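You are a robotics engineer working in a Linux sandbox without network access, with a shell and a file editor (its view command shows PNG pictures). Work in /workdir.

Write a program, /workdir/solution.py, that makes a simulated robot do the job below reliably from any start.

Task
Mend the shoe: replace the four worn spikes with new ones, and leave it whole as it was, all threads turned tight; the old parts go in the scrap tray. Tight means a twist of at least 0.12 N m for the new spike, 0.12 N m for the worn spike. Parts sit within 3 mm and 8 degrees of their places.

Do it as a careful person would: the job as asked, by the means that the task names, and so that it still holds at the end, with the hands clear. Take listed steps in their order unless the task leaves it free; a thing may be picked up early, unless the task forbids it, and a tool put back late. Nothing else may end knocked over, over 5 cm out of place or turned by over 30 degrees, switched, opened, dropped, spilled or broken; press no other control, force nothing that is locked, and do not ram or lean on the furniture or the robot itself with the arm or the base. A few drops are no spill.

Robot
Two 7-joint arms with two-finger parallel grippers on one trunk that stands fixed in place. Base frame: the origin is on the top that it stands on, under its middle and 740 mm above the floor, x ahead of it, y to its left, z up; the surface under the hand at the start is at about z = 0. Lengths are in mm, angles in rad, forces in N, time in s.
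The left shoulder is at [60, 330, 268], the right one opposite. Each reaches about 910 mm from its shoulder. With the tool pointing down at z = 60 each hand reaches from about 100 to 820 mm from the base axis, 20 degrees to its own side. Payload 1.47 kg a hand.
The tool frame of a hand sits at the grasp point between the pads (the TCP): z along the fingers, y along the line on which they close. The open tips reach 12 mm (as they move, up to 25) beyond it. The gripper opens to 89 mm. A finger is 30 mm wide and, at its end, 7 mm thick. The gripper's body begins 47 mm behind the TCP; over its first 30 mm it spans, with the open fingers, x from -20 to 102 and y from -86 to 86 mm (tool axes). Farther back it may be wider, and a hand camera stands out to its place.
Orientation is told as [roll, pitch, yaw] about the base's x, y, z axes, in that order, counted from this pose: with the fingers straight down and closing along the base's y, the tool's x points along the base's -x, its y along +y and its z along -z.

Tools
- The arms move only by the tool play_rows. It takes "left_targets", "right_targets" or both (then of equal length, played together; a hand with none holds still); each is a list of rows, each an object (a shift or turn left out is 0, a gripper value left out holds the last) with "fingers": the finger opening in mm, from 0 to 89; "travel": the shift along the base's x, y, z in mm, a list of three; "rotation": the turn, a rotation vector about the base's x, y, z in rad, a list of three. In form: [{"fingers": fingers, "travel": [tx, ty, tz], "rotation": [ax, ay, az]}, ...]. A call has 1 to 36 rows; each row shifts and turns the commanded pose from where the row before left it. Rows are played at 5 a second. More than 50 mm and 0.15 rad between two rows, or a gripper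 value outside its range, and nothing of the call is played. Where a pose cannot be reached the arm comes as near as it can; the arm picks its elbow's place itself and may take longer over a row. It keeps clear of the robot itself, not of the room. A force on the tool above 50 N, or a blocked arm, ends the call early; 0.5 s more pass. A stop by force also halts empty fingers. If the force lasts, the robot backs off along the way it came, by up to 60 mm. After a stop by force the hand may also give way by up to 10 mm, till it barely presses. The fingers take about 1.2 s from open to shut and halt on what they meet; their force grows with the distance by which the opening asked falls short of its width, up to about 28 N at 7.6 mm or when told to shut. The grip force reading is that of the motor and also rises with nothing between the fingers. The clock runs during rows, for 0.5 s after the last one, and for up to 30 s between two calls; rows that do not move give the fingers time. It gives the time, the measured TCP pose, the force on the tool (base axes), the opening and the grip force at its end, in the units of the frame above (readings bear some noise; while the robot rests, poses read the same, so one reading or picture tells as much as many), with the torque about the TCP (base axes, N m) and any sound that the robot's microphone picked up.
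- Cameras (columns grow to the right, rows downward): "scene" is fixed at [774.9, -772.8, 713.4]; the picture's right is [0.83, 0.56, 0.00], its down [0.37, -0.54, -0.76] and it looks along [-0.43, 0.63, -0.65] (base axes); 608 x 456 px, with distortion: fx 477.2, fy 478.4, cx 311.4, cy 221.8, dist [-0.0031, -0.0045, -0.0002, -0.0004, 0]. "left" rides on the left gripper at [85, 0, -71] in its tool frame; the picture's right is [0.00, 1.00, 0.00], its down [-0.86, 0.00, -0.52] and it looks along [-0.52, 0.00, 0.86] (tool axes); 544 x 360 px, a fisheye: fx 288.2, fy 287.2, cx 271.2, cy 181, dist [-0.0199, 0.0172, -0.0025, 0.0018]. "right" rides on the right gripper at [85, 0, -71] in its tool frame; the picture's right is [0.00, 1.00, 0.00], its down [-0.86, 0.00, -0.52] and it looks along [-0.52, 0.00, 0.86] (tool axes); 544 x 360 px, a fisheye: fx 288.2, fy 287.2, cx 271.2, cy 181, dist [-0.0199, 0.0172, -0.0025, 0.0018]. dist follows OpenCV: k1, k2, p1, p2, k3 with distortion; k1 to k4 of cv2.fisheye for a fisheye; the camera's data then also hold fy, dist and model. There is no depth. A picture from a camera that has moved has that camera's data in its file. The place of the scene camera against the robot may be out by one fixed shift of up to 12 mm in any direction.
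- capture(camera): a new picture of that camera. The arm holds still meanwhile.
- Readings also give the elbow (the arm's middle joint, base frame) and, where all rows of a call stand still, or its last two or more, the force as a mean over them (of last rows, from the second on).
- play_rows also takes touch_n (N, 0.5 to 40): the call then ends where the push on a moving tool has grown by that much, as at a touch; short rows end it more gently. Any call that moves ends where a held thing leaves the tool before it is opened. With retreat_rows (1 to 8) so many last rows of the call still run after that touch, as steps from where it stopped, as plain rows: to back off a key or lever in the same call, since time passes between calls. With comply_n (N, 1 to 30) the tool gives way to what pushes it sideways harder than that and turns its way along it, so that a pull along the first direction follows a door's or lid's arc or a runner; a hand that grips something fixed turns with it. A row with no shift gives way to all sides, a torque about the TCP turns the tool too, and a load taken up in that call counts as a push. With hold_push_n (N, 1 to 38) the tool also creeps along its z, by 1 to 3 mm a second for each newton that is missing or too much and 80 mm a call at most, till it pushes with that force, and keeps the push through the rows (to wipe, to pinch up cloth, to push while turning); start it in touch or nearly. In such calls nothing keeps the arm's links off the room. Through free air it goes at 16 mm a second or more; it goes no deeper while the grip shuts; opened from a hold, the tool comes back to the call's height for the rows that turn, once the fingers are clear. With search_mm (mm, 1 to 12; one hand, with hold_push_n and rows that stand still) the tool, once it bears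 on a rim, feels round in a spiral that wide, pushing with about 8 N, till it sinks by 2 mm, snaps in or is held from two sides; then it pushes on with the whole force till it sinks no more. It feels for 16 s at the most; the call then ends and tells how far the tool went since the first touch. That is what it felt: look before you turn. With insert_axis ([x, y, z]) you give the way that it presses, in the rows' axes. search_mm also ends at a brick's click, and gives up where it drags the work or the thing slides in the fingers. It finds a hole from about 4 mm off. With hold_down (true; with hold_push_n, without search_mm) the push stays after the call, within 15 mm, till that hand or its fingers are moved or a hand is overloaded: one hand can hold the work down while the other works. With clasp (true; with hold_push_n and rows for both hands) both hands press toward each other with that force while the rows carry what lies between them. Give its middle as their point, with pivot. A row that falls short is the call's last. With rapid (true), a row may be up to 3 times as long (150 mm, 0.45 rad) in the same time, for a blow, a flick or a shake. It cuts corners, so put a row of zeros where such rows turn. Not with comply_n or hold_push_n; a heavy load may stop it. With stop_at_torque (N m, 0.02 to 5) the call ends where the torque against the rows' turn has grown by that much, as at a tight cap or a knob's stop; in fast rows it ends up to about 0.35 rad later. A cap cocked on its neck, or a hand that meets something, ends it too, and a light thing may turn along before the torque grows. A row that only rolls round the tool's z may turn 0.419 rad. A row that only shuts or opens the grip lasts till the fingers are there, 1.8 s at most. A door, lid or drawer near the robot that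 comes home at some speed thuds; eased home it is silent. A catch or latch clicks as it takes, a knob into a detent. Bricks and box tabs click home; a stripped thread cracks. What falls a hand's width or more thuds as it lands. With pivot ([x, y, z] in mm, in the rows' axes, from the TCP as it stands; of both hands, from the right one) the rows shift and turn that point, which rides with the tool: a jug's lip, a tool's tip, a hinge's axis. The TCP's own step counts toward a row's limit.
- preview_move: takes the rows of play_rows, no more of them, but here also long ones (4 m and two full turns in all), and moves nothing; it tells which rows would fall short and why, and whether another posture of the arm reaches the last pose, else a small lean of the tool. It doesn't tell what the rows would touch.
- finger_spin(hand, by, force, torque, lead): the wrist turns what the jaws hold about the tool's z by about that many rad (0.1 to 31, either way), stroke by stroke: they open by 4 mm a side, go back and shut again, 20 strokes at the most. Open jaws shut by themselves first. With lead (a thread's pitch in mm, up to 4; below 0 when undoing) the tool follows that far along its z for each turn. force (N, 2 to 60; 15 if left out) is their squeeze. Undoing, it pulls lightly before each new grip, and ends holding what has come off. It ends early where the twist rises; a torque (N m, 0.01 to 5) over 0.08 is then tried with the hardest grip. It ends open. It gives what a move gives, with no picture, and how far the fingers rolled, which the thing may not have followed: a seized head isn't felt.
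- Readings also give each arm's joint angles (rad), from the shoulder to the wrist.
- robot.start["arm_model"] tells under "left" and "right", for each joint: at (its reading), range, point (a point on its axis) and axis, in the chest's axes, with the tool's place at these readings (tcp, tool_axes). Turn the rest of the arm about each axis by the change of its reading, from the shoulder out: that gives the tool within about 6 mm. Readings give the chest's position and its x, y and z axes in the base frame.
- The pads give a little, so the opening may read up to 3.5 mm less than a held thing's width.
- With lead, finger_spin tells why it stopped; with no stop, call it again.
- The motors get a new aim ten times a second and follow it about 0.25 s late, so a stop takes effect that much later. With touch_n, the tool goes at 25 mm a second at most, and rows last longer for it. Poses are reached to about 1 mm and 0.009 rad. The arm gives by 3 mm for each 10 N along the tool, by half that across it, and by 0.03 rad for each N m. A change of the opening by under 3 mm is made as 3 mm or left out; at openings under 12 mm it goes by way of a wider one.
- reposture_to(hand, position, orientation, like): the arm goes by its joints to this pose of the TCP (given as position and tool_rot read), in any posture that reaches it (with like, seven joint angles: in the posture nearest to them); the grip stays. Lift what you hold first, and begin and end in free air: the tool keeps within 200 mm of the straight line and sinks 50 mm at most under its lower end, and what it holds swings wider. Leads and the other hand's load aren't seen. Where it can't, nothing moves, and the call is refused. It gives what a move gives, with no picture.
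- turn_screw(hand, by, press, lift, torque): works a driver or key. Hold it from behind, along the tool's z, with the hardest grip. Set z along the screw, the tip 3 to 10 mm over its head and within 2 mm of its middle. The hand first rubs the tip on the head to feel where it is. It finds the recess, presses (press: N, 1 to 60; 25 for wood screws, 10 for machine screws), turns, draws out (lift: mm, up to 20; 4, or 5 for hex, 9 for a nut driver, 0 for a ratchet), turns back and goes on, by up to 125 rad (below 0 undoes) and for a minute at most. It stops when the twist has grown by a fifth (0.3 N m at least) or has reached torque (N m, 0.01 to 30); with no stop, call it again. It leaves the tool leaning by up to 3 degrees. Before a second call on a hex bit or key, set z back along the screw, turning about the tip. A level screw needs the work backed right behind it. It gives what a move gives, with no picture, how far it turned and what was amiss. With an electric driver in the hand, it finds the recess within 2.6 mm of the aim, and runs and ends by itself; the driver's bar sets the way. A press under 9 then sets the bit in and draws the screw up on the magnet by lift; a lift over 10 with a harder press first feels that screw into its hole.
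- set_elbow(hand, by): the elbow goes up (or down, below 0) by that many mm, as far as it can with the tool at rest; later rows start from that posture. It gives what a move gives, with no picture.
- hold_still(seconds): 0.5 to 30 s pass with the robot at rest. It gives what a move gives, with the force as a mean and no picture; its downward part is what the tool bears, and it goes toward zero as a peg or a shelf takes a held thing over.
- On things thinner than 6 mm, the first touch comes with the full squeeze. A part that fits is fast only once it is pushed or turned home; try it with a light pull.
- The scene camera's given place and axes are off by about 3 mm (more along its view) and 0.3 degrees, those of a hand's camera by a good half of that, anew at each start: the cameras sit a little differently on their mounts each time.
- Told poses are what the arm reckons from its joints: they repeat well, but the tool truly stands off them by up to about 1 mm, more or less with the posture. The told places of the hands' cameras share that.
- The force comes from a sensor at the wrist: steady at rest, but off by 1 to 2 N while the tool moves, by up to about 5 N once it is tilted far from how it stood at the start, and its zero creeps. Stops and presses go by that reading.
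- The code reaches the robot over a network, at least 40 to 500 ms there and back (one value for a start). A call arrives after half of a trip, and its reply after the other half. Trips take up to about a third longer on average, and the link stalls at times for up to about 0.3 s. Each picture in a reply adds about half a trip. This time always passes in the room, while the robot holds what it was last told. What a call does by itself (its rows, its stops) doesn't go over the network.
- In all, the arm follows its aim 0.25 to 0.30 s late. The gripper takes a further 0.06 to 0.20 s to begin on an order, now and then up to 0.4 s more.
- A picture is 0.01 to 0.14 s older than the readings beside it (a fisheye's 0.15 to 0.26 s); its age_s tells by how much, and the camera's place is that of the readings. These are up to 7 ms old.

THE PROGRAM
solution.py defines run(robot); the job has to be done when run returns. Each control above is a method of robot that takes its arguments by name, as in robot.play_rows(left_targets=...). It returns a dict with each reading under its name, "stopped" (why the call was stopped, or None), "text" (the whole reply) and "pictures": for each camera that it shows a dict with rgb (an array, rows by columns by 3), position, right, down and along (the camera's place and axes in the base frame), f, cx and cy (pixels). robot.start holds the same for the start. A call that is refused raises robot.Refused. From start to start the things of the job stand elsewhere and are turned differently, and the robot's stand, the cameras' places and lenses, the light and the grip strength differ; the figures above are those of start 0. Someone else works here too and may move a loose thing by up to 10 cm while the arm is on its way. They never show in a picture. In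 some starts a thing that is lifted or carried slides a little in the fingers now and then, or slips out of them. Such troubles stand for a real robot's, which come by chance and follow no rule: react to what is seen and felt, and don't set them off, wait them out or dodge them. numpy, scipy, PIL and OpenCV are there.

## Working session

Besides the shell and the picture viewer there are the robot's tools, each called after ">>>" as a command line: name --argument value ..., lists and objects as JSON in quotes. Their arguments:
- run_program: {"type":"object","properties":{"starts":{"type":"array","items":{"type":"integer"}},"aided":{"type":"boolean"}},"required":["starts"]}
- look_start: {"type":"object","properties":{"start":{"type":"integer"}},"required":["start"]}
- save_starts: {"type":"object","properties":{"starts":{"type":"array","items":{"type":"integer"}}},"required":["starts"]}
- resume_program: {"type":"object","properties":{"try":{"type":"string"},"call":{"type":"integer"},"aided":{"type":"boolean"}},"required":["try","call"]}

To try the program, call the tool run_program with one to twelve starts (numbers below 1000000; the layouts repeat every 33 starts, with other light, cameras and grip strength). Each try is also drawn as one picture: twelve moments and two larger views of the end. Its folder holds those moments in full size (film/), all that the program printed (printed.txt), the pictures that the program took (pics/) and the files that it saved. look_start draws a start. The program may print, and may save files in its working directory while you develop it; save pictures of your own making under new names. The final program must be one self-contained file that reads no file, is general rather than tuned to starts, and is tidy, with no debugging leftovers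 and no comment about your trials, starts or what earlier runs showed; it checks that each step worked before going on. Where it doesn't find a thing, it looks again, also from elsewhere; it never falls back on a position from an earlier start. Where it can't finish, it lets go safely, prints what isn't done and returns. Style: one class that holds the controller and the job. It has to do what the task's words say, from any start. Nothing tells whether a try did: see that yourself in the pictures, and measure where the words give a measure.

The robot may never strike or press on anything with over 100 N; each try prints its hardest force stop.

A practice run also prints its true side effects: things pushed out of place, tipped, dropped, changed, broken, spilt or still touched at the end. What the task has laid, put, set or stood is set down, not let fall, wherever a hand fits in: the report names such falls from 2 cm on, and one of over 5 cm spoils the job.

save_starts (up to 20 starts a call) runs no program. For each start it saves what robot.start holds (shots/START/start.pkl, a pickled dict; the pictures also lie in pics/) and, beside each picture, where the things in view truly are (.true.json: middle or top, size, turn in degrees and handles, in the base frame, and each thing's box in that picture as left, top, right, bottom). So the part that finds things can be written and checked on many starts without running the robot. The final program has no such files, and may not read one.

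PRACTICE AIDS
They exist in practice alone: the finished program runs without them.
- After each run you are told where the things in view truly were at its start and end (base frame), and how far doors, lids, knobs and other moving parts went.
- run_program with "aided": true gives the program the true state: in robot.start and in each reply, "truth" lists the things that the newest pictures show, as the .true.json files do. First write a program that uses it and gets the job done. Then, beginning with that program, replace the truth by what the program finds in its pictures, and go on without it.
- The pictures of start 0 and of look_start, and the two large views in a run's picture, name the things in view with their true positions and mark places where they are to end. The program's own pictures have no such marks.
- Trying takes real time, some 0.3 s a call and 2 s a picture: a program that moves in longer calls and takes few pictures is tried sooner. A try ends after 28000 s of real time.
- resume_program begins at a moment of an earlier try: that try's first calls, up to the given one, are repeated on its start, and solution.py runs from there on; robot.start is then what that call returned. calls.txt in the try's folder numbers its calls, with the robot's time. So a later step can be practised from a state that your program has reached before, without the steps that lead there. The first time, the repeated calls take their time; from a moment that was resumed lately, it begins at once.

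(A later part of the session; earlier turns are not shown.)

View /workdir/v/x.png

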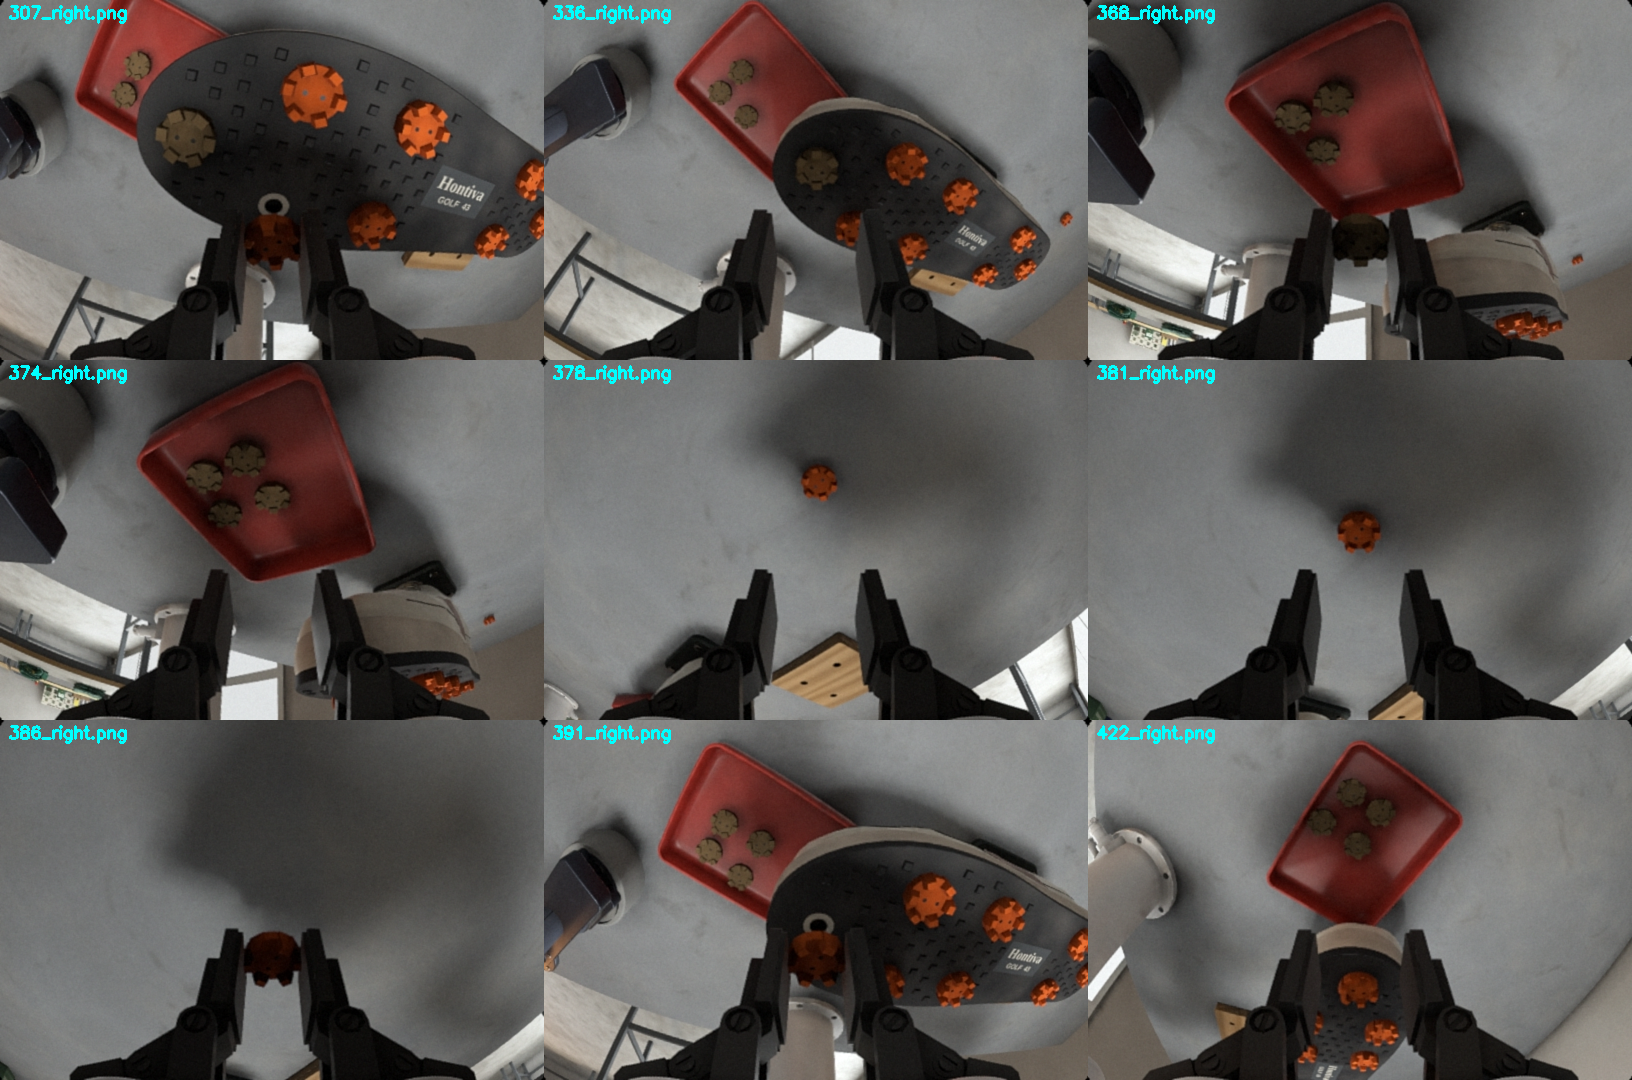

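>>> run_program --starts '[144,145,146,147,148,149,150,151,152,153,154,155]'

```text
start 144: the program ran to its end; ended at 704 s after 318 calls; force stops 0; side effects: none; picture: runs/036_start144/film.png
truly, at the start (base frame, mm): new spike middle [356.0, -403.0, 7.0], turned -13.0 degrees; new spike middle [662.0, -369.0, 7.0], turned 114.0 degrees; new spike middle [344.0, -179.0, 141.0], turned -45.0 degrees; new spike middle [342.0, -255.0, 141.0], turned -45.0 degrees; new spike middle [560.0, -321.0, 7.0], turned -18.0 degrees; new spike middle [416.0, -322.0, 141.0], turned -45.0 degrees; new spike middle [452.0, -286.0, 141.0], turned -45.0 degrees; new spike middle [517.0, -244.0, 7.0], turned -65.0 degrees; worn spike middle [290.0, -168.0, 140.0], turned -45.0 degrees; worn spike middle [303.0, -221.0, 140.0], turned -45.0 degrees; worn spike middle [382.0, -215.0, 140.0], turned -45.0 degrees; worn spike middle [470.0, -339.0, 140.0], turned -45.0 degrees; scrap top [246.0, -106.0, 4.0], turned 175.0 degrees; scrap tray middle [246.0, -106.0, 15.0], turned 175.0 degrees
truly, at the end (base frame, mm): new spike middle [470.0, -339.0, 141.0], turned 40.0 degrees; new spike middle [290.0, -168.0, 141.0], turned 169.0 degrees; new spike middle [344.0, -179.0, 141.0], turned -45.0 degrees; new spike middle [342.0, -255.0, 141.0], turned -45.0 degrees; new spike middle [303.0, -221.0, 141.0], turned 18.0 degrees; new spike middle [416.0, -322.0, 141.0], turned -45.0 degrees; new spike middle [452.0, -286.0, 141.0], turned -45.0 degrees; new spike middle [382.0, -215.0, 141.0], turned -26.0 degrees; worn spike middle [245.0, -139.0, 10.0], turned -165.0 degrees; worn spike middle [190.0, -120.0, 10.0], turned -15.0 degrees; worn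 spike middle [284.0, -99.0, 10.0], turned -58.0 degrees; worn spike middle [228.0, -87.0, 10.0], turned 15.0 degrees; scrap top [246.0, -106.0, 4.0], turned 175.0 degrees
Getting ready.
Unscrewing the worn spike in socket 1.
Laying worn spike 1 in the tray.
Fetching a new spike for socket 1.
Starting a new spike in socket 1.
Unscrewing the worn spike in socket 5.
Laying worn spike 2 in the tray.
Fetching a new spike for socket 5.
Starting a new spike in socket 5.
Unscrewing the worn spike in socket 6.
Laying worn spike 3 in the tray.
Fetching a new spike for socket 6.
Starting a new spike in socket 6.
Unscrewing the worn spike in socket 8.
Laying worn spike 4 in the tray.
Fetching a new spike for socket 8.
Starting a new spike in socket 8.
Checking the work.
Done: 4 spikes replaced and tight, the worn ones are in the tray.

start 145: the program ran to its end; ended at 651 s after 356 calls; force stops 0; side effects: none; picture: runs/036_start145/film.png
truly, at the start (base frame, mm): new spike middle [144.0, 78.0, 7.0], turned -168.0 degrees; new spike middle [262.0, -73.0, 7.0], turned 4.0 degrees; new spike middle [267.0, 380.0, 141.0], turned -90.0 degrees; new spike middle [212.0, 328.0, 141.0], turned -90.0 degrees; new spike middle [123.0, 0.0, 7.0], turned -100.0 degrees; new spike middle [217.0, 228.0, 141.0], turned -90.0 degrees; new spike middle [268.0, 228.0, 141.0], turned -90.0 degrees; new spike middle [302.0, 161.0, 7.0], turned -84.0 degrees; worn spike middle [236.0, 426.0, 140.0], turned -90.0 degrees; worn spike middle [208.0, 380.0, 140.0], turned -90.0 degrees; worn spike middle [268.0, 328.0, 140.0], turned -90.0 degrees; worn spike middle [243.0, 178.0, 140.0], turned -90.0 degrees; scrap top [224.0, 520.0, 4.0], turned -88.0 degrees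; spike block middle [314.0, 85.0, 8.0], turned -88.0 degrees; scrap tray middle [224.0, 520.0, 15.0], turned -88.0 degrees
truly, at the end (base frame, mm): new spike middle [243.0, 178.0, 141.0], turned -114.0 degrees; new spike middle [236.0, 426.0, 141.0], turned 109.0 degrees; new spike middle [267.0, 380.0, 141.0], turned -90.0 degrees; new spike middle [212.0, 328.0, 141.0], turned -90.0 degrees; new spike middle [208.0, 380.0, 141.0], turned 40.0 degrees; new spike middle [217.0, 228.0, 141.0], turned -90.0 degrees; new spike middle [268.0, 228.0, 141.0], turned -90.0 degrees; new spike middle [268.0, 328.0, 141.0], turned 41.0 degrees; worn spike middle [193.0, 556.0, 10.0], turned 15.0 degrees; worn spike middle [210.0, 483.0, 11.0], turned -136.0 degrees; worn spike middle [239.0, 578.0, 10.0], turned -135.0 degrees; worn spike middle [222.0, 531.0, 10.0], turned -90.0 degrees; scrap top [224.0, 520.0, 4.0], turned -88.0 degrees; duct tape middle [640.0, -250.0, 24.0], turned -90.0 degrees
Getting ready.
Unscrewing the worn spike in socket 1.
Laying worn spike 1 in the tray.
Fetching a new spike for socket 1.
Fetching a new spike for socket 1.
Starting a new spike in socket 1.
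Unscrewing the worn spike in socket 5.
Laying worn spike 2 in the tray.
Fetching a new spike for socket 5.
Starting a new spike in socket 5.
Unscrewing the worn spike in socket 6.
Laying worn spike 3 in the tray.
Fetching a new spike for socket 6.
Starting a new spike in socket 6.
Fetching a new spike for socket 6.
Starting a new spike in socket 6.
Unscrewing the worn spike in socket 8.
Laying worn spike 4 in the tray.
Fetching a new spike for socket 8.
Starting a new spike in socket 8.
Checking the work.
Done: 4 spikes replaced and tight, the worn ones are in the tray.

start 146: the program ran to its end; ended at 677 s after 334 calls; force stops 0; side effects: none; picture: runs/036_start146/film.png
truly, at the start (base frame, mm): new spike middle [510.0, -561.0, 7.0], turned -5.0 degrees; new spike middle [595.0, -453.0, 7.0], turned 48.0 degrees; new spike middle [274.0, -179.0, 141.0], turned -45.0 degrees; new spike middle [271.0, -255.0, 141.0], turned -45.0 degrees; new spike middle [286.0, -371.0, 7.0], turned 10.0 degrees; new spike middle [346.0, -322.0, 141.0], turned -45.0 degrees; new spike middle [382.0, -286.0, 141.0], turned -45.0 degrees; new spike middle [373.0, -153.0, 7.0], turned -65.0 degrees; worn spike middle [219.0, -168.0, 140.0], turned -45.0 degrees; worn spike middle [232.0, -221.0, 140.0], turned -45.0 degrees; worn spike middle [311.0, -215.0, 140.0], turned -45.0 degrees; worn spike middle [399.0, -339.0, 140.0], turned -45.0 degrees; scrap top [152.0, -142.0, 4.0], turned -173.0 degrees; spike block middle [491.0, -435.0, 8.0], turned -45.0 degrees
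truly, at the end (base frame, mm): new spike middle [311.0, -215.0, 141.0], turned 111.0 degrees; new spike middle [232.0, -221.0, 141.0], turned 175.0 degrees; new spike middle [274.0, -179.0, 141.0], turned -45.0 degrees; new spike middle [271.0, -255.0, 141.0], turned -45.0 degrees; new spike middle [219.0, -168.0, 141.0], turned -42.0 degrees; new spike middle [346.0, -322.0, 141.0], turned -45.0 degrees; new spike middle [382.0, -286.0, 141.0], turned -45.0 degrees; new spike middle [399.0, -339.0, 141.0], turned -43.0 degrees; worn spike middle [156.0, -161.0, 10.0], turned -105.0 degrees; worn spike middle [188.0, -125.0, 10.0], turned -63.0 degrees; worn spike middle [115.0, -169.0, 10.0], turned -104.0 degrees; worn spike middle [146.0, -128.0, 10.0], turned -168.0 degrees; scrap top [152.0, -142.0, 4.0], turned -173.0 degrees; toe guards carton middle [311.0, 353.0, 28.0], turned -47.0 degrees; heel grips carton middle [198.0, 453.0, 28.0], turned -39.0 degrees; scrap tray middle [152.0, -142.0, 15.0], turned -173.0 degrees
Getting ready.
Unscrewing the worn spike in socket 1.
Laying worn spike 1 in the tray.
Fetching a new spike for socket 1.
Starting a new spike in socket 1.
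Unscrewing the worn spike in socket 5.
Laying worn spike 2 in the tray.
Fetching a new spike for socket 5.
Starting a new spike in socket 5.
Unscrewing the worn spike in socket 6.
Laying worn spike 3 in the tray.
Fetching a new spike for socket 6.
Starting a new spike in socket 6.
Unscrewing the worn spike in socket 8.
Laying worn spike 4 in the tray.
Fetching a new spike for socket 8.
Starting a new spike in socket 8.
Fetching a new spike for socket 8.
Starting a new spike in socket 8.
Checking the work.
Done: 4 spikes replaced and tight, the worn ones are in the tray.

start 147: the program ran to its end; ended at 832 s after 414 calls; force stops 0; side effects: none; picture: runs/036_start147/film.png
truly, at the start (base frame, mm): new spike middle [185.0, -172.0, 7.0], turned -51.0 degrees; new spike middle [235.0, -223.0, 7.0], turned 152.0 degrees; new spike middle [274.0, -108.0, 141.0], turned -45.0 degrees; new spike middle [271.0, -184.0, 141.0], turned -45.0 degrees; new spike middle [503.0, -295.0, 7.0], turned 75.0 degrees; new spike middle [346.0, -251.0, 141.0], turned -45.0 degrees; new spike middle [382.0, -215.0, 141.0], turned -45.0 degrees; new spike middle [413.0, -187.0, 7.0], turned -157.0 degrees; worn spike middle [219.0, -98.0, 140.0], turned -45.0 degrees; worn spike middle [232.0, -150.0, 140.0], turned -45.0 degrees; worn spike middle [311.0, -144.0, 140.0], turned -45.0 degrees; worn spike middle [399.0, -268.0, 140.0], turned -45.0 degrees; scrap top [187.0, -21.0, 4.0], turned 45.0 degrees; spike block middle [462.0, -357.0, 8.0], turned -11.0 degrees; scrap tray middle [187.0, -21.0, 15.0], turned 45.0 degrees
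truly, at the end (base frame, mm): new spike middle [399.0, -268.0, 141.0], turned 35.0 degrees; new spike middle [311.0, -144.0, 141.0], turned 126.0 degrees; new spike middle [274.0, -108.0, 141.0], turned -45.0 degrees; new spike middle [271.0, -184.0, 141.0], turned -45.0 degrees; new spike middle [232.0, -150.0, 141.0], turned 130.0 degrees; new spike middle [346.0, -251.0, 141.0], turned -45.0 degrees; new spike middle [382.0, -215.0, 141.0], turned -45.0 degrees; new spike middle [219.0, -98.0, 141.0], turned -4.0 degrees; worn spike middle [200.0, -35.0, 10.0], turned -122.0 degrees; worn spike middle [241.0, -19.0, 10.0], turned -151.0 degrees; worn spike middle [190.0, 7.0, 10.0], turned 150.0 degrees
Getting ready.
Unscrewing the worn spike in socket 1.
Laying worn spike 1 in the tray.
Fetching a new spike for socket 1.
Starting a new spike in socket 1.
Fetching a new spike for socket 1.
Starting a new spike in socket 1.
Unscrewing the worn spike in socket 5.
Laying worn spike 2 in the tray.
Fetching a new spike for socket 5.
Starting a new spike in socket 5.
Fetching a new spike for socket 5.
Starting a new spike in socket 5.
Unscrewing the worn spike in socket 6.
Laying worn spike 3 in the tray.
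Fetching a new spike for socket 6.
Starting a new spike in socket 6.
Fetching a new spike for socket 6.
Starting a new spike in socket 6.
Unscrewing the worn spike in socket 8.
Laying worn spike 4 in the tray.
Fetching a new spike for socket 8.
Starting a new spike in socket 8.
Fetching a new spike for socket 8.
Starting a new spike in socket 8.
Checking the work.
Done: 4 spikes replaced and tight, the worn ones are in the tray.

start 148: the program ran to its end; ended at 608 s after 333 calls; force stops 0; side effects: none; picture: runs/036_start148/film.png
truly, at the start (base frame, mm): new spike middle [679.0, -446.0, 7.0], turned -71.0 degrees; new spike middle [430.0, -448.0, 7.0], turned 32.0 degrees; new spike middle [344.0, -179.0, 141.0], turned -45.0 degrees; new spike middle [342.0, -255.0, 141.0], turned -45.0 degrees; new spike middle [470.0, -165.0, 7.0], turned -115.0 degrees; new spike middle [416.0, -322.0, 141.0], turned -45.0 degrees; new spike middle [452.0, -286.0, 141.0], turned -45.0 degrees; new spike middle [516.0, -528.0, 7.0], turned 45.0 degrees; worn spike middle [290.0, -168.0, 140.0], turned -45.0 degrees; worn spike middle [303.0, -221.0, 140.0], turned -45.0 degrees; worn spike middle [382.0, -215.0, 140.0], turned -45.0 degrees; worn spike middle [470.0, -339.0, 140.0], turned -45.0 degrees; scrap top [191.0, -64.0, 4.0], turned -45.0 degrees; scrap tray middle [191.0, -64.0, 15.0], turned -45.0 degrees; spike block middle [562.0, -435.0, 8.0], turned -45.0 degrees
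truly, at the end (base frame, mm): new spike middle [290.0, -168.0, 141.0], turned -32.0 degrees; new spike middle [382.0, -215.0, 141.0], turned 132.0 degrees; new spike middle [344.0, -179.0, 141.0], turned -45.0 degrees; new spike middle [342.0, -255.0, 141.0], turned -45.0 degrees; new spike middle [470.0, -339.0, 141.0], turned -106.0 degrees; new spike middle [416.0, -322.0, 141.0], turned -45.0 degrees; new spike middle [452.0, -286.0, 141.0], turned -45.0 degrees; new spike middle [303.0, -221.0, 141.0], turned 68.0 degrees; worn spike middle [229.0, -76.0, 10.0], turned -135.0 degrees; worn spike middle [195.0, -112.0, 11.0], turned -137.0 degrees; worn spike middle [140.0, -64.0, 10.0], turned -33.0 degrees; worn spike middle [190.0, -62.0, 10.0], turned -62.0 degrees; scrap top [191.0, -63.0, 4.0], turned -45.0 degrees
Getting ready.
Unscrewing the worn spike in socket 1.
Laying worn spike 1 in the tray.
Fetching a new spike for socket 1.
Starting a new spike in socket 1.
Unscrewing the worn spike in socket 5.
Laying worn spike 2 in the tray.
Fetching a new spike for socket 5.
Starting a new spike in socket 5.
Unscrewing the worn spike in socket 6.
Laying worn spike 3 in the tray.
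Fetching a new spike for socket 6.
Starting a new spike in socket 6.
Unscrewing the worn spike in socket 8.
Laying worn spike 4 in the tray.
Fetching a new spike for socket 8.
Starting a new spike in socket 8.
Checking the work.
Done: 4 spikes replaced and tight, the worn ones are in the tray.

start 149: the program ran to its end; ended at 647 s after 376 calls; force stops 0; side effects: none; picture: runs/036_start149/film.png
truly, at the start (base frame, mm): new spike middle [665.0, -409.0, 7.0], turned -157.0 degrees; new spike middle [566.0, -287.0, 7.0], turned 20.0 degrees; new spike middle [344.0, -179.0, 141.0], turned -45.0 degrees; new spike middle [342.0, -255.0, 141.0], turned -45.0 degrees; new spike middle [413.0, -126.0, 7.0], turned -60.0 degrees; new spike middle [416.0, -322.0, 141.0], turned -45.0 degrees; new spike middle [452.0, -286.0, 141.0], turned -45.0 degrees; new spike middle [446.0, -446.0, 7.0], turned 169.0 degrees; worn spike middle [290.0, -168.0, 140.0], turned -45.0 degrees; worn spike middle [303.0, -221.0, 140.0], turned -45.0 degrees; worn spike middle [382.0, -215.0, 140.0], turned -45.0 degrees; worn spike middle [470.0, -339.0, 140.0], turned -45.0 degrees; scrap top [228.0, -120.0, 4.0], turned 129.0 degrees; scrap tray middle [228.0, -120.0, 15.0], turned 129.0 degrees
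truly, at the end (base frame, mm): new spike middle [290.0, -168.0, 141.0], turned -116.0 degrees; new spike middle [382.0, -215.0, 141.0], turned 100.0 degrees; new spike middle [344.0, -179.0, 141.0], turned -45.0 degrees; new spike middle [342.0, -255.0, 141.0], turned -45.0 degrees; new spike middle [470.0, -339.0, 141.0], turned -79.0 degrees; new spike middle [416.0, -322.0, 141.0], turned -45.0 degrees; new spike middle [452.0, -286.0, 141.0], turned -45.0 degrees; new spike middle [303.0, -221.0, 141.0], turned -138.0 degrees; worn spike middle [232.0, -72.0, 10.0], turned 165.0 degrees; worn spike middle [191.0, -129.0, 10.0], turned -120.0 degrees; worn spike middle [245.0, -135.0, 10.0], turned 57.0 degrees; worn spike middle [205.0, -92.0, 10.0], turned 28.0 degrees; scrap top [228.0, -119.0, 4.0], turned 129.0 degrees
Getting ready.
Unscrewing the worn spike in socket 1.
Laying worn spike 1 in the tray.
Fetching a new spike for socket 1.
Starting a new spike in socket 1.
Unscrewing the worn spike in socket 5.
Laying worn spike 2 in the tray.
Fetching a new spike for socket 5.
  That failed: the spike isn't where it was seen.
Fetching a new spike for socket 5.
Starting a new spike in socket 5.
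Fetching a new spike for socket 5.
Starting a new spike in socket 5.
Fetching a new spike for socket 5.
Starting a new spike in socket 5.
Unscrewing the worn spike in socket 6.
Laying worn spike 3 in the tray.
Fetching a new spike for socket 6.
Starting a new spike in socket 6.
Unscrewing the worn spike in socket 8.
Laying worn spike 4 in the tray.
Fetching a new spike for socket 8.
Starting a new spike in socket 8.
Checking the work.
Done: 4 spikes replaced and tight, the worn ones are in the tray.

start 150: the program ran to its end; ended at 628 s after 346 calls; force stops 1, the hardest at 50 N; side effects: none; picture: runs/036_start150/film.png
truly, at the start (base frame, mm): new spike middle [362.0, -423.0, 7.0], turned 66.0 degrees; new spike middle [340.0, -534.0, 7.0], turned -72.0 degrees; new spike middle [267.0, -220.0, 141.0], turned -90.0 degrees; new spike middle [212.0, -272.0, 141.0], turned -90.0 degrees; new spike middle [217.0, -637.0, 7.0], turned 109.0 degrees; new spike middle [217.0, -372.0, 141.0], turned -90.0 degrees; new spike middle [268.0, -372.0, 141.0], turned -90.0 degrees; new spike middle [307.0, -428.0, 7.0], turned 17.0 degrees; worn spike middle [236.0, -174.0, 140.0], turned -90.0 degrees; worn spike middle [208.0, -220.0, 140.0], turned -90.0 degrees; worn spike middle [268.0, -272.0, 140.0], turned -90.0 degrees; worn spike middle [243.0, -422.0, 140.0], turned -90.0 degrees; scrap top [224.0, -80.0, 4.0], turned 149.0 degrees; scrap tray middle [224.0, -80.0, 15.0], turned 149.0 degrees; spike block middle [240.0, -555.0, 8.0], turned -90.0 degrees; toe guards carton middle [670.0, 130.0, 28.0], turned -92.0 degrees
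truly, at the end (base frame, mm): new spike middle [268.0, -272.0, 141.0], turned 41.0 degrees; new spike middle [236.0, -174.0, 141.0], turned 25.0 degrees; new spike middle [267.0, -220.0, 141.0], turned -90.0 degrees; new spike middle [212.0, -272.0, 141.0], turned -90.0 degrees; new spike middle [208.0, -220.0, 141.0], turned -155.0 degrees; new spike middle [217.0, -372.0, 141.0], turned -90.0 degrees; new spike middle [268.0, -372.0, 141.0], turned -90.0 degrees; new spike middle [243.0, -422.0, 141.0], turned 120.0 degrees; worn spike middle [193.0, -99.0, 10.0], turned -45.0 degrees; worn spike middle [247.0, -114.0, 10.0], turned 170.0 degrees; worn spike middle [177.0, -52.0, 10.0], turned -120.0 degrees; worn spike middle [235.0, -64.0, 10.0], turned 15.0 degrees; scrap top [224.0, -80.0, 4.0], turned 149.0 degrees; heel grips carton middle [660.0, 280.0, 28.0], turned -84.0 degrees; mug middle [530.0, 620.0, 48.0], turned -50.0 degrees; shaft shims carton middle [670.0, 650.0, 28.0], turned -95.0 degrees
Getting ready.
Unscrewing the worn spike in socket 1.
Laying worn spike 1 in the tray.
Fetching a new spike for socket 1.
Starting a new spike in socket 1.
Fetching a new spike for socket 1.
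Starting a new spike in socket 1.
Unscrewing the worn spike in socket 5.
Laying worn spike 2 in the tray.
Fetching a new spike for socket 5.
Starting a new spike in socket 5.
Fetching a new spike for socket 5.
Starting a new spike in socket 5.
Unscrewing the worn spike in socket 6.
Laying worn spike 3 in the tray.
  That failed: the spike has slipped out of the fingers.
Fetching a new spike for socket 6.
Starting a new spike in socket 6.
Unscrewing the worn spike in socket 8.
Laying worn spike 4 in the tray.
Fetching a new spike for socket 8.
Starting a new spike in socket 8.
Checking the work.
Done: 4 spikes replaced and tight, the worn ones are in the tray.

start 151: the program ran to its end; ended at 708 s after 379 calls; force stops 0; side effects: none; picture: runs/036_start151/film.png
truly, at the start (base frame, mm): new spike middle [358.0, -388.0, 7.0], turned 40.0 degrees; new spike middle [527.0, -493.0, 7.0], turned 80.0 degrees; new spike middle [274.0, -108.0, 141.0], turned -45.0 degrees; new spike middle [271.0, -184.0, 141.0], turned -45.0 degrees; new spike middle [240.0, -256.0, 7.0], turned 2.0 degrees; new spike middle [346.0, -251.0, 141.0], turned -45.0 degrees; new spike middle [382.0, -215.0, 141.0], turned -45.0 degrees; new spike middle [455.0, -281.0, 7.0], turned 52.0 degrees; worn spike middle [219.0, -98.0, 140.0], turned -45.0 degrees; worn spike middle [232.0, -150.0, 140.0], turned -45.0 degrees; worn spike middle [311.0, -144.0, 140.0], turned -45.0 degrees; worn spike middle [399.0, -268.0, 140.0], turned -45.0 degrees; scrap top [190.0, -66.0, 4.0], turned 138.0 degrees; spike block middle [491.0, -364.0, 8.0], turned -45.0 degrees; scrap tray middle [190.0, -66.0, 15.0], turned 138.0 degrees
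truly, at the end (base frame, mm): new spike middle [232.0, -150.0, 141.0], turned 68.0 degrees; new spike middle [219.0, -98.0, 141.0], turned 146.0 degrees; new spike middle [274.0, -108.0, 141.0], turned -45.0 degrees; new spike middle [271.0, -184.0, 141.0], turned -45.0 degrees; new spike middle [399.0, -268.0, 141.0], turned 24.0 degrees; new spike middle [346.0, -251.0, 141.0], turned -45.0 degrees; new spike middle [382.0, -215.0, 141.0], turned -45.0 degrees; new spike middle [311.0, -144.0, 141.0], turned 110.0 degrees; worn spike middle [171.0, -25.0, 11.0], turned -135.0 degrees; worn spike middle [185.0, -42.0, 11.0], turned -96.0 degrees; worn spike middle [156.0, -42.0, 11.0], turned 145.0 degrees
Getting ready.
Unscrewing the worn spike in socket 1.
Laying worn spike 1 in the tray.
Fetching a new spike for socket 1.
Starting a new spike in socket 1.
Fetching a new spike for socket 1.
Starting a new spike in socket 1.
Unscrewing the worn spike in socket 5.
Laying worn spike 2 in the tray.
Fetching a new spike for socket 5.
Starting a new spike in socket 5.
Fetching a new spike for socket 5.
Starting a new spike in socket 5.
Unscrewing the worn spike in socket 6.
Laying worn spike 3 in the tray.
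Fetching a new spike for socket 6.
Starting a new spike in socket 6.
Unscrewing the worn spike in socket 8.
Laying worn spike 4 in the tray.
Fetching a new spike for socket 8.
Starting a new spike in socket 8.
Checking the work.
Done: 4 spikes replaced and tight, the worn ones are in the tray.

start 152: the program ran to its end; ended at 827 s after 426 calls; force stops 1, the hardest at 50 N; side effects: none; picture: runs/036_start152/film.png
truly, at the start (base frame, mm): new spike middle [231.0, 62.0, 7.0], turned 5.0 degrees; new spike middle [-38.0, 165.0, 7.0], turned -151.0 degrees; new spike middle [387.0, 292.0, 141.0], turned -135.0 degrees; new spike middle [311.0, 294.0, 141.0], turned -135.0 degrees; new spike middle [301.0, 134.0, 7.0], turned 175.0 degrees; new spike middle [244.0, 220.0, 141.0], turned -135.0 degrees; new spike middle [280.0, 184.0, 141.0], turned -135.0 degrees; new spike middle [374.0, 223.0, 7.0], turned -175.0 degrees; worn spike middle [397.0, 346.0, 140.0], turned -135.0 degrees; worn spike middle [345.0, 334.0, 140.0], turned -135.0 degrees; worn spike middle [351.0, 255.0, 140.0], turned -135.0 degrees; worn spike middle [227.0, 166.0, 140.0], turned -135.0 degrees; scrap top [502.0, 445.0, 4.0], turned -135.0 degrees; scrap tray middle [502.0, 445.0, 15.0], turned -135.0 degrees
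truly, at the end (base frame, mm): new spike middle [397.0, 346.0, 141.0], turned 38.0 degrees; new spike middle [351.0, 255.0, 141.0], turned -17.0 degrees; new spike middle [387.0, 292.0, 141.0], turned -135.0 degrees; new spike middle [311.0, 294.0, 141.0], turned -135.0 degrees; new spike middle [345.0, 334.0, 141.0], turned -38.0 degrees; new spike middle [244.0, 220.0, 141.0], turned -135.0 degrees; new spike middle [280.0, 184.0, 141.0], turned -135.0 degrees; new spike middle [227.0, 166.0, 141.0], turned -123.0 degrees; worn spike middle [501.0, 395.0, 10.0], turned -165.0 degrees; worn spike middle [552.0, 447.0, 10.0], turned -165.0 degrees; worn spike middle [519.0, 485.0, 10.0], turned 135.0 degrees; worn spike middle [502.0, 443.0, 10.0], turned -30.0 degrees; scrap top [503.0, 445.0, 4.0], turned -135.0 degrees
Getting ready.
Unscrewing the worn spike in socket 1.
Laying worn spike 1 in the tray.
Fetching a new spike for socket 1.
Starting a new spike in socket 1.
Fetching a new spike for socket 1.
Starting a new spike in socket 1.
Unscrewing the worn spike in socket 5.
Laying worn spike 2 in the tray.
Fetching a new spike for socket 5.
Starting a new spike in socket 5.
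Fetching a new spike for socket 5.
Starting a new spike in socket 5.
Fetching a new spike for socket 5.
Starting a new spike in socket 5.
Fetching a new spike for socket 5.
Starting a new spike in socket 5.
Unscrewing the worn spike in socket 6.
Laying worn spike 3 in the tray.
Fetching a new spike for socket 6.
Starting a new spike in socket 6.
Fetching a new spike for socket 6.
Starting a new spike in socket 6.
Unscrewing the worn spike in socket 8.
Laying worn spike 4 in the tray.
Fetching a new spike for socket 8.
Starting a new spike in socket 8.
Checking the work.
Done: 4 spikes replaced and tight, the worn ones are in the tray.

start 153: the program ran to its end; ended at 637 s after 339 calls; force stops 0; side effects: none; picture: runs/036_start153/film.png
truly, at the start (base frame, mm): new spike middle [449.0, -173.0, 7.0], turned 28.0 degrees; new spike middle [534.0, -451.0, 7.0], turned 6.0 degrees; new spike middle [274.0, -108.0, 141.0], turned -45.0 degrees; new spike middle [271.0, -184.0, 141.0], turned -45.0 degrees; new spike middle [494.0, -480.0, 7.0], turned -64.0 degrees; new spike middle [346.0, -251.0, 141.0], turned -45.0 degrees; new spike middle [382.0, -215.0, 141.0], turned -45.0 degrees; new spike middle [422.0, -463.0, 7.0], turned -143.0 degrees; worn spike middle [219.0, -98.0, 140.0], turned -45.0 degrees; worn spike middle [232.0, -150.0, 140.0], turned -45.0 degrees; worn spike middle [311.0, -144.0, 140.0], turned -45.0 degrees; worn spike middle [399.0, -268.0, 140.0], turned -45.0 degrees; scrap top [194.0, -53.0, 4.0], turned 22.0 degrees; scrap tray middle [194.0, -53.0, 15.0], turned 22.0 degrees; spike block middle [491.0, -364.0, 8.0], turned -45.0 degrees
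truly, at the end (base frame, mm): new spike middle [311.0, -144.0, 141.0], turned 68.0 degrees; new spike middle [232.0, -150.0, 141.0], turned 74.0 degrees; new spike middle [274.0, -108.0, 141.0], turned -45.0 degrees; new spike middle [271.0, -184.0, 141.0], turned -45.0 degrees; new spike middle [219.0, -98.0, 141.0], turned 2.0 degrees; new spike middle [346.0, -251.0, 141.0], turned -45.0 degrees; new spike middle [382.0, -215.0, 141.0], turned -45.0 degrees; new spike middle [399.0, -268.0, 141.0], turned -105.0 degrees
Getting ready.
Unscrewing the worn spike in socket 1.
Laying worn spike 1 in the tray.
Fetching a new spike for socket 1.
Starting a new spike in socket 1.
Unscrewing the worn spike in socket 5.
Laying worn spike 2 in the tray.
Fetching a new spike for socket 5.
Starting a new spike in socket 5.
Unscrewing the worn spike in socket 6.
Laying worn spike 3 in the tray.
Fetching a new spike for socket 6.
Starting a new spike in socket 6.
Unscrewing the worn spike in socket 8.
Laying worn spike 4 in the tray.
Fetching a new spike for socket 8.
Starting a new spike in socket 8.
Checking the work.
Done: 4 spikes replaced and tight, the worn ones are in the tray.

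start 154: the program ran to its end; ended at 903 s after 428 calls; force stops 0; side effects: none; picture: runs/036_start154/film.png
truly, at the start (base frame, mm): new spike middle [118.0, -51.0, 7.0], turned 88.0 degrees; new spike middle [89.0, -163.0, 7.0], turned -53.0 degrees; new spike middle [217.0, 130.0, 141.0], turned -90.0 degrees; new spike middle [162.0, 78.0, 141.0], turned -90.0 degrees; new spike middle [69.0, 122.0, 7.0], turned 14.0 degrees; new spike middle [167.0, -22.0, 141.0], turned -90.0 degrees; new spike middle [218.0, -22.0, 141.0], turned -90.0 degrees; new spike middle [272.0, -314.0, 11.0], turned -50.0 degrees; worn spike middle [186.0, 176.0, 140.0], turned -90.0 degrees; worn spike middle [158.0, 130.0, 140.0], turned -90.0 degrees; worn spike middle [218.0, 78.0, 140.0], turned -90.0 degrees; worn spike middle [193.0, -72.0, 140.0], turned -90.0 degrees; scrap top [218.0, 247.0, 4.0], turned 38.0 degrees; scrap tray middle [218.0, 247.0, 15.0], turned 38.0 degrees
truly, at the end (base frame, mm): new spike middle [158.0, 130.0, 141.0], turned 158.0 degrees; new spike middle [218.0, 78.0, 141.0], turned 17.0 degrees; new spike middle [217.0, 130.0, 141.0], turned -90.0 degrees; new spike middle [162.0, 78.0, 141.0], turned -90.0 degrees; new spike middle [193.0, -72.0, 141.0], turned -8.0 degrees; new spike middle [167.0, -22.0, 141.0], turned -90.0 degrees; new spike middle [218.0, -22.0, 141.0], turned -90.0 degrees; new spike middle [186.0, 176.0, 141.0], turned 67.0 degrees; worn spike middle [211.0, 286.0, 10.0], turned -177.0 degrees; worn spike middle [225.0, 232.0, 10.0], turned -58.0 degrees; worn spike middle [190.0, 249.0, 10.0], turned 81.0 degrees; worn spike middle [246.0, 266.0, 10.0], turned -165.0 degrees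; scrap top [218.0, 247.0, 4.0], turned 38.0 degrees
Getting ready.
Unscrewing the worn spike in socket 1.
Laying worn spike 1 in the tray.
Fetching a new spike for socket 1.
Starting a new spike in socket 1.
Unscrewing the worn spike in socket 5.
Laying worn spike 2 in the tray.
Fetching a new spike for socket 5.
Fetching a new spike for socket 5.
Starting a new spike in socket 5.
Fetching a new spike for socket 5.
Starting a new spike in socket 5.
Unscrewing the worn spike in socket 6.
Laying worn spike 3 in the tray.
Fetching a new spike for socket 6.
Starting a new spike in socket 6.
Fetching a new spike for socket 6.
Starting a new spike in socket 6.
Unscrewing the worn spike in socket 8.
Laying worn spike 4 in the tray.
Fetching a new spike for socket 8.
Starting a new spike in socket 8.
Fetching a new spike for socket 8.
Starting a new spike in socket 8.
Checking the work.
Done: 4 spikes replaced and tight, the worn ones are in the tray.

start 155: the program ran to its end; ended at 711 s after 356 calls; force stops 0; side effects: none; picture: runs/036_start155/film.png
truly, at the start (base frame, mm): new spike middle [413.0, -130.0, 7.0], turned -122.0 degrees; new spike middle [375.0, -382.0, 7.0], turned -83.0 degrees; new spike middle [274.0, -108.0, 141.0], turned -45.0 degrees; new spike middle [271.0, -184.0, 141.0], turned -45.0 degrees; new spike middle [374.0, -97.0, 7.0], turned -136.0 degrees; new spike middle [346.0, -251.0, 141.0], turned -45.0 degrees; new spike middle [382.0, -215.0, 141.0], turned -45.0 degrees; new spike middle [224.0, -281.0, 7.0], turned -56.0 degrees; worn spike middle [219.0, -98.0, 140.0], turned -45.0 degrees; worn spike middle [232.0, -150.0, 140.0], turned -45.0 degrees; worn spike middle [311.0, -144.0, 140.0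], turned -45.0 degrees; worn spike middle [399.0, -268.0, 140.0], turned -45.0 degrees; scrap top [148.0, -38.0, 4.0], turned 52.0 degrees; scrap tray middle [148.0, -38.0, 15.0], turned 52.0 degrees; spike block middle [491.0, -364.0, 8.0], turned -45.0 degrees
truly, at the end (base frame, mm): new spike middle [232.0, -150.0, 141.0], turned -143.0 degrees; new spike middle [219.0, -98.0, 141.0], turned -59.0 degrees; new spike middle [274.0, -108.0, 141.0], turned -45.0 degrees; new spike middle [271.0, -184.0, 141.0], turned -45.0 degrees; new spike middle [399.0, -268.0, 141.0], turned -112.0 degrees; new spike middle [346.0, -251.0, 141.0], turned -45.0 degrees; new spike middle [382.0, -215.0, 141.0], turned -45.0 degrees; new spike middle [311.0, -144.0, 141.0], turned -18.0 degrees; worn spike middle [152.0, -60.0, 10.0], turned -105.0 degrees; worn spike middle [170.0, 15.0, 10.0], turned 135.0 degrees; worn spike middle [162.0, -23.0, 10.0], turned -105.0 degrees; scrap top [149.0, -39.0, 4.0], turned 52.0 degrees
Getting ready.
Unscrewing the worn spike in socket 1.
Laying worn spike 1 in the tray.
Fetching a new spike for socket 1.
Starting a new spike in socket 1.
Fetching a new spike for socket 1.
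Starting a new spike in socket 1.
Unscrewing the worn spike in socket 5.
Laying worn spike 2 in the tray.
Fetching a new spike for socket 5.
Starting a new spike in socket 5.
Unscrewing the worn spike in socket 6.
Laying worn spike 3 in the tray.
Fetching a new spike for socket 6.
Starting a new spike in socket 6.
Unscrewing the worn spike in socket 8.
Laying worn spike 4 in the tray.
Fetching a new spike for socket 8.
Starting a new spike in socket 8.
Checking the work.
Done: 4 spikes replaced and tight, the worn ones are in the tray.
```

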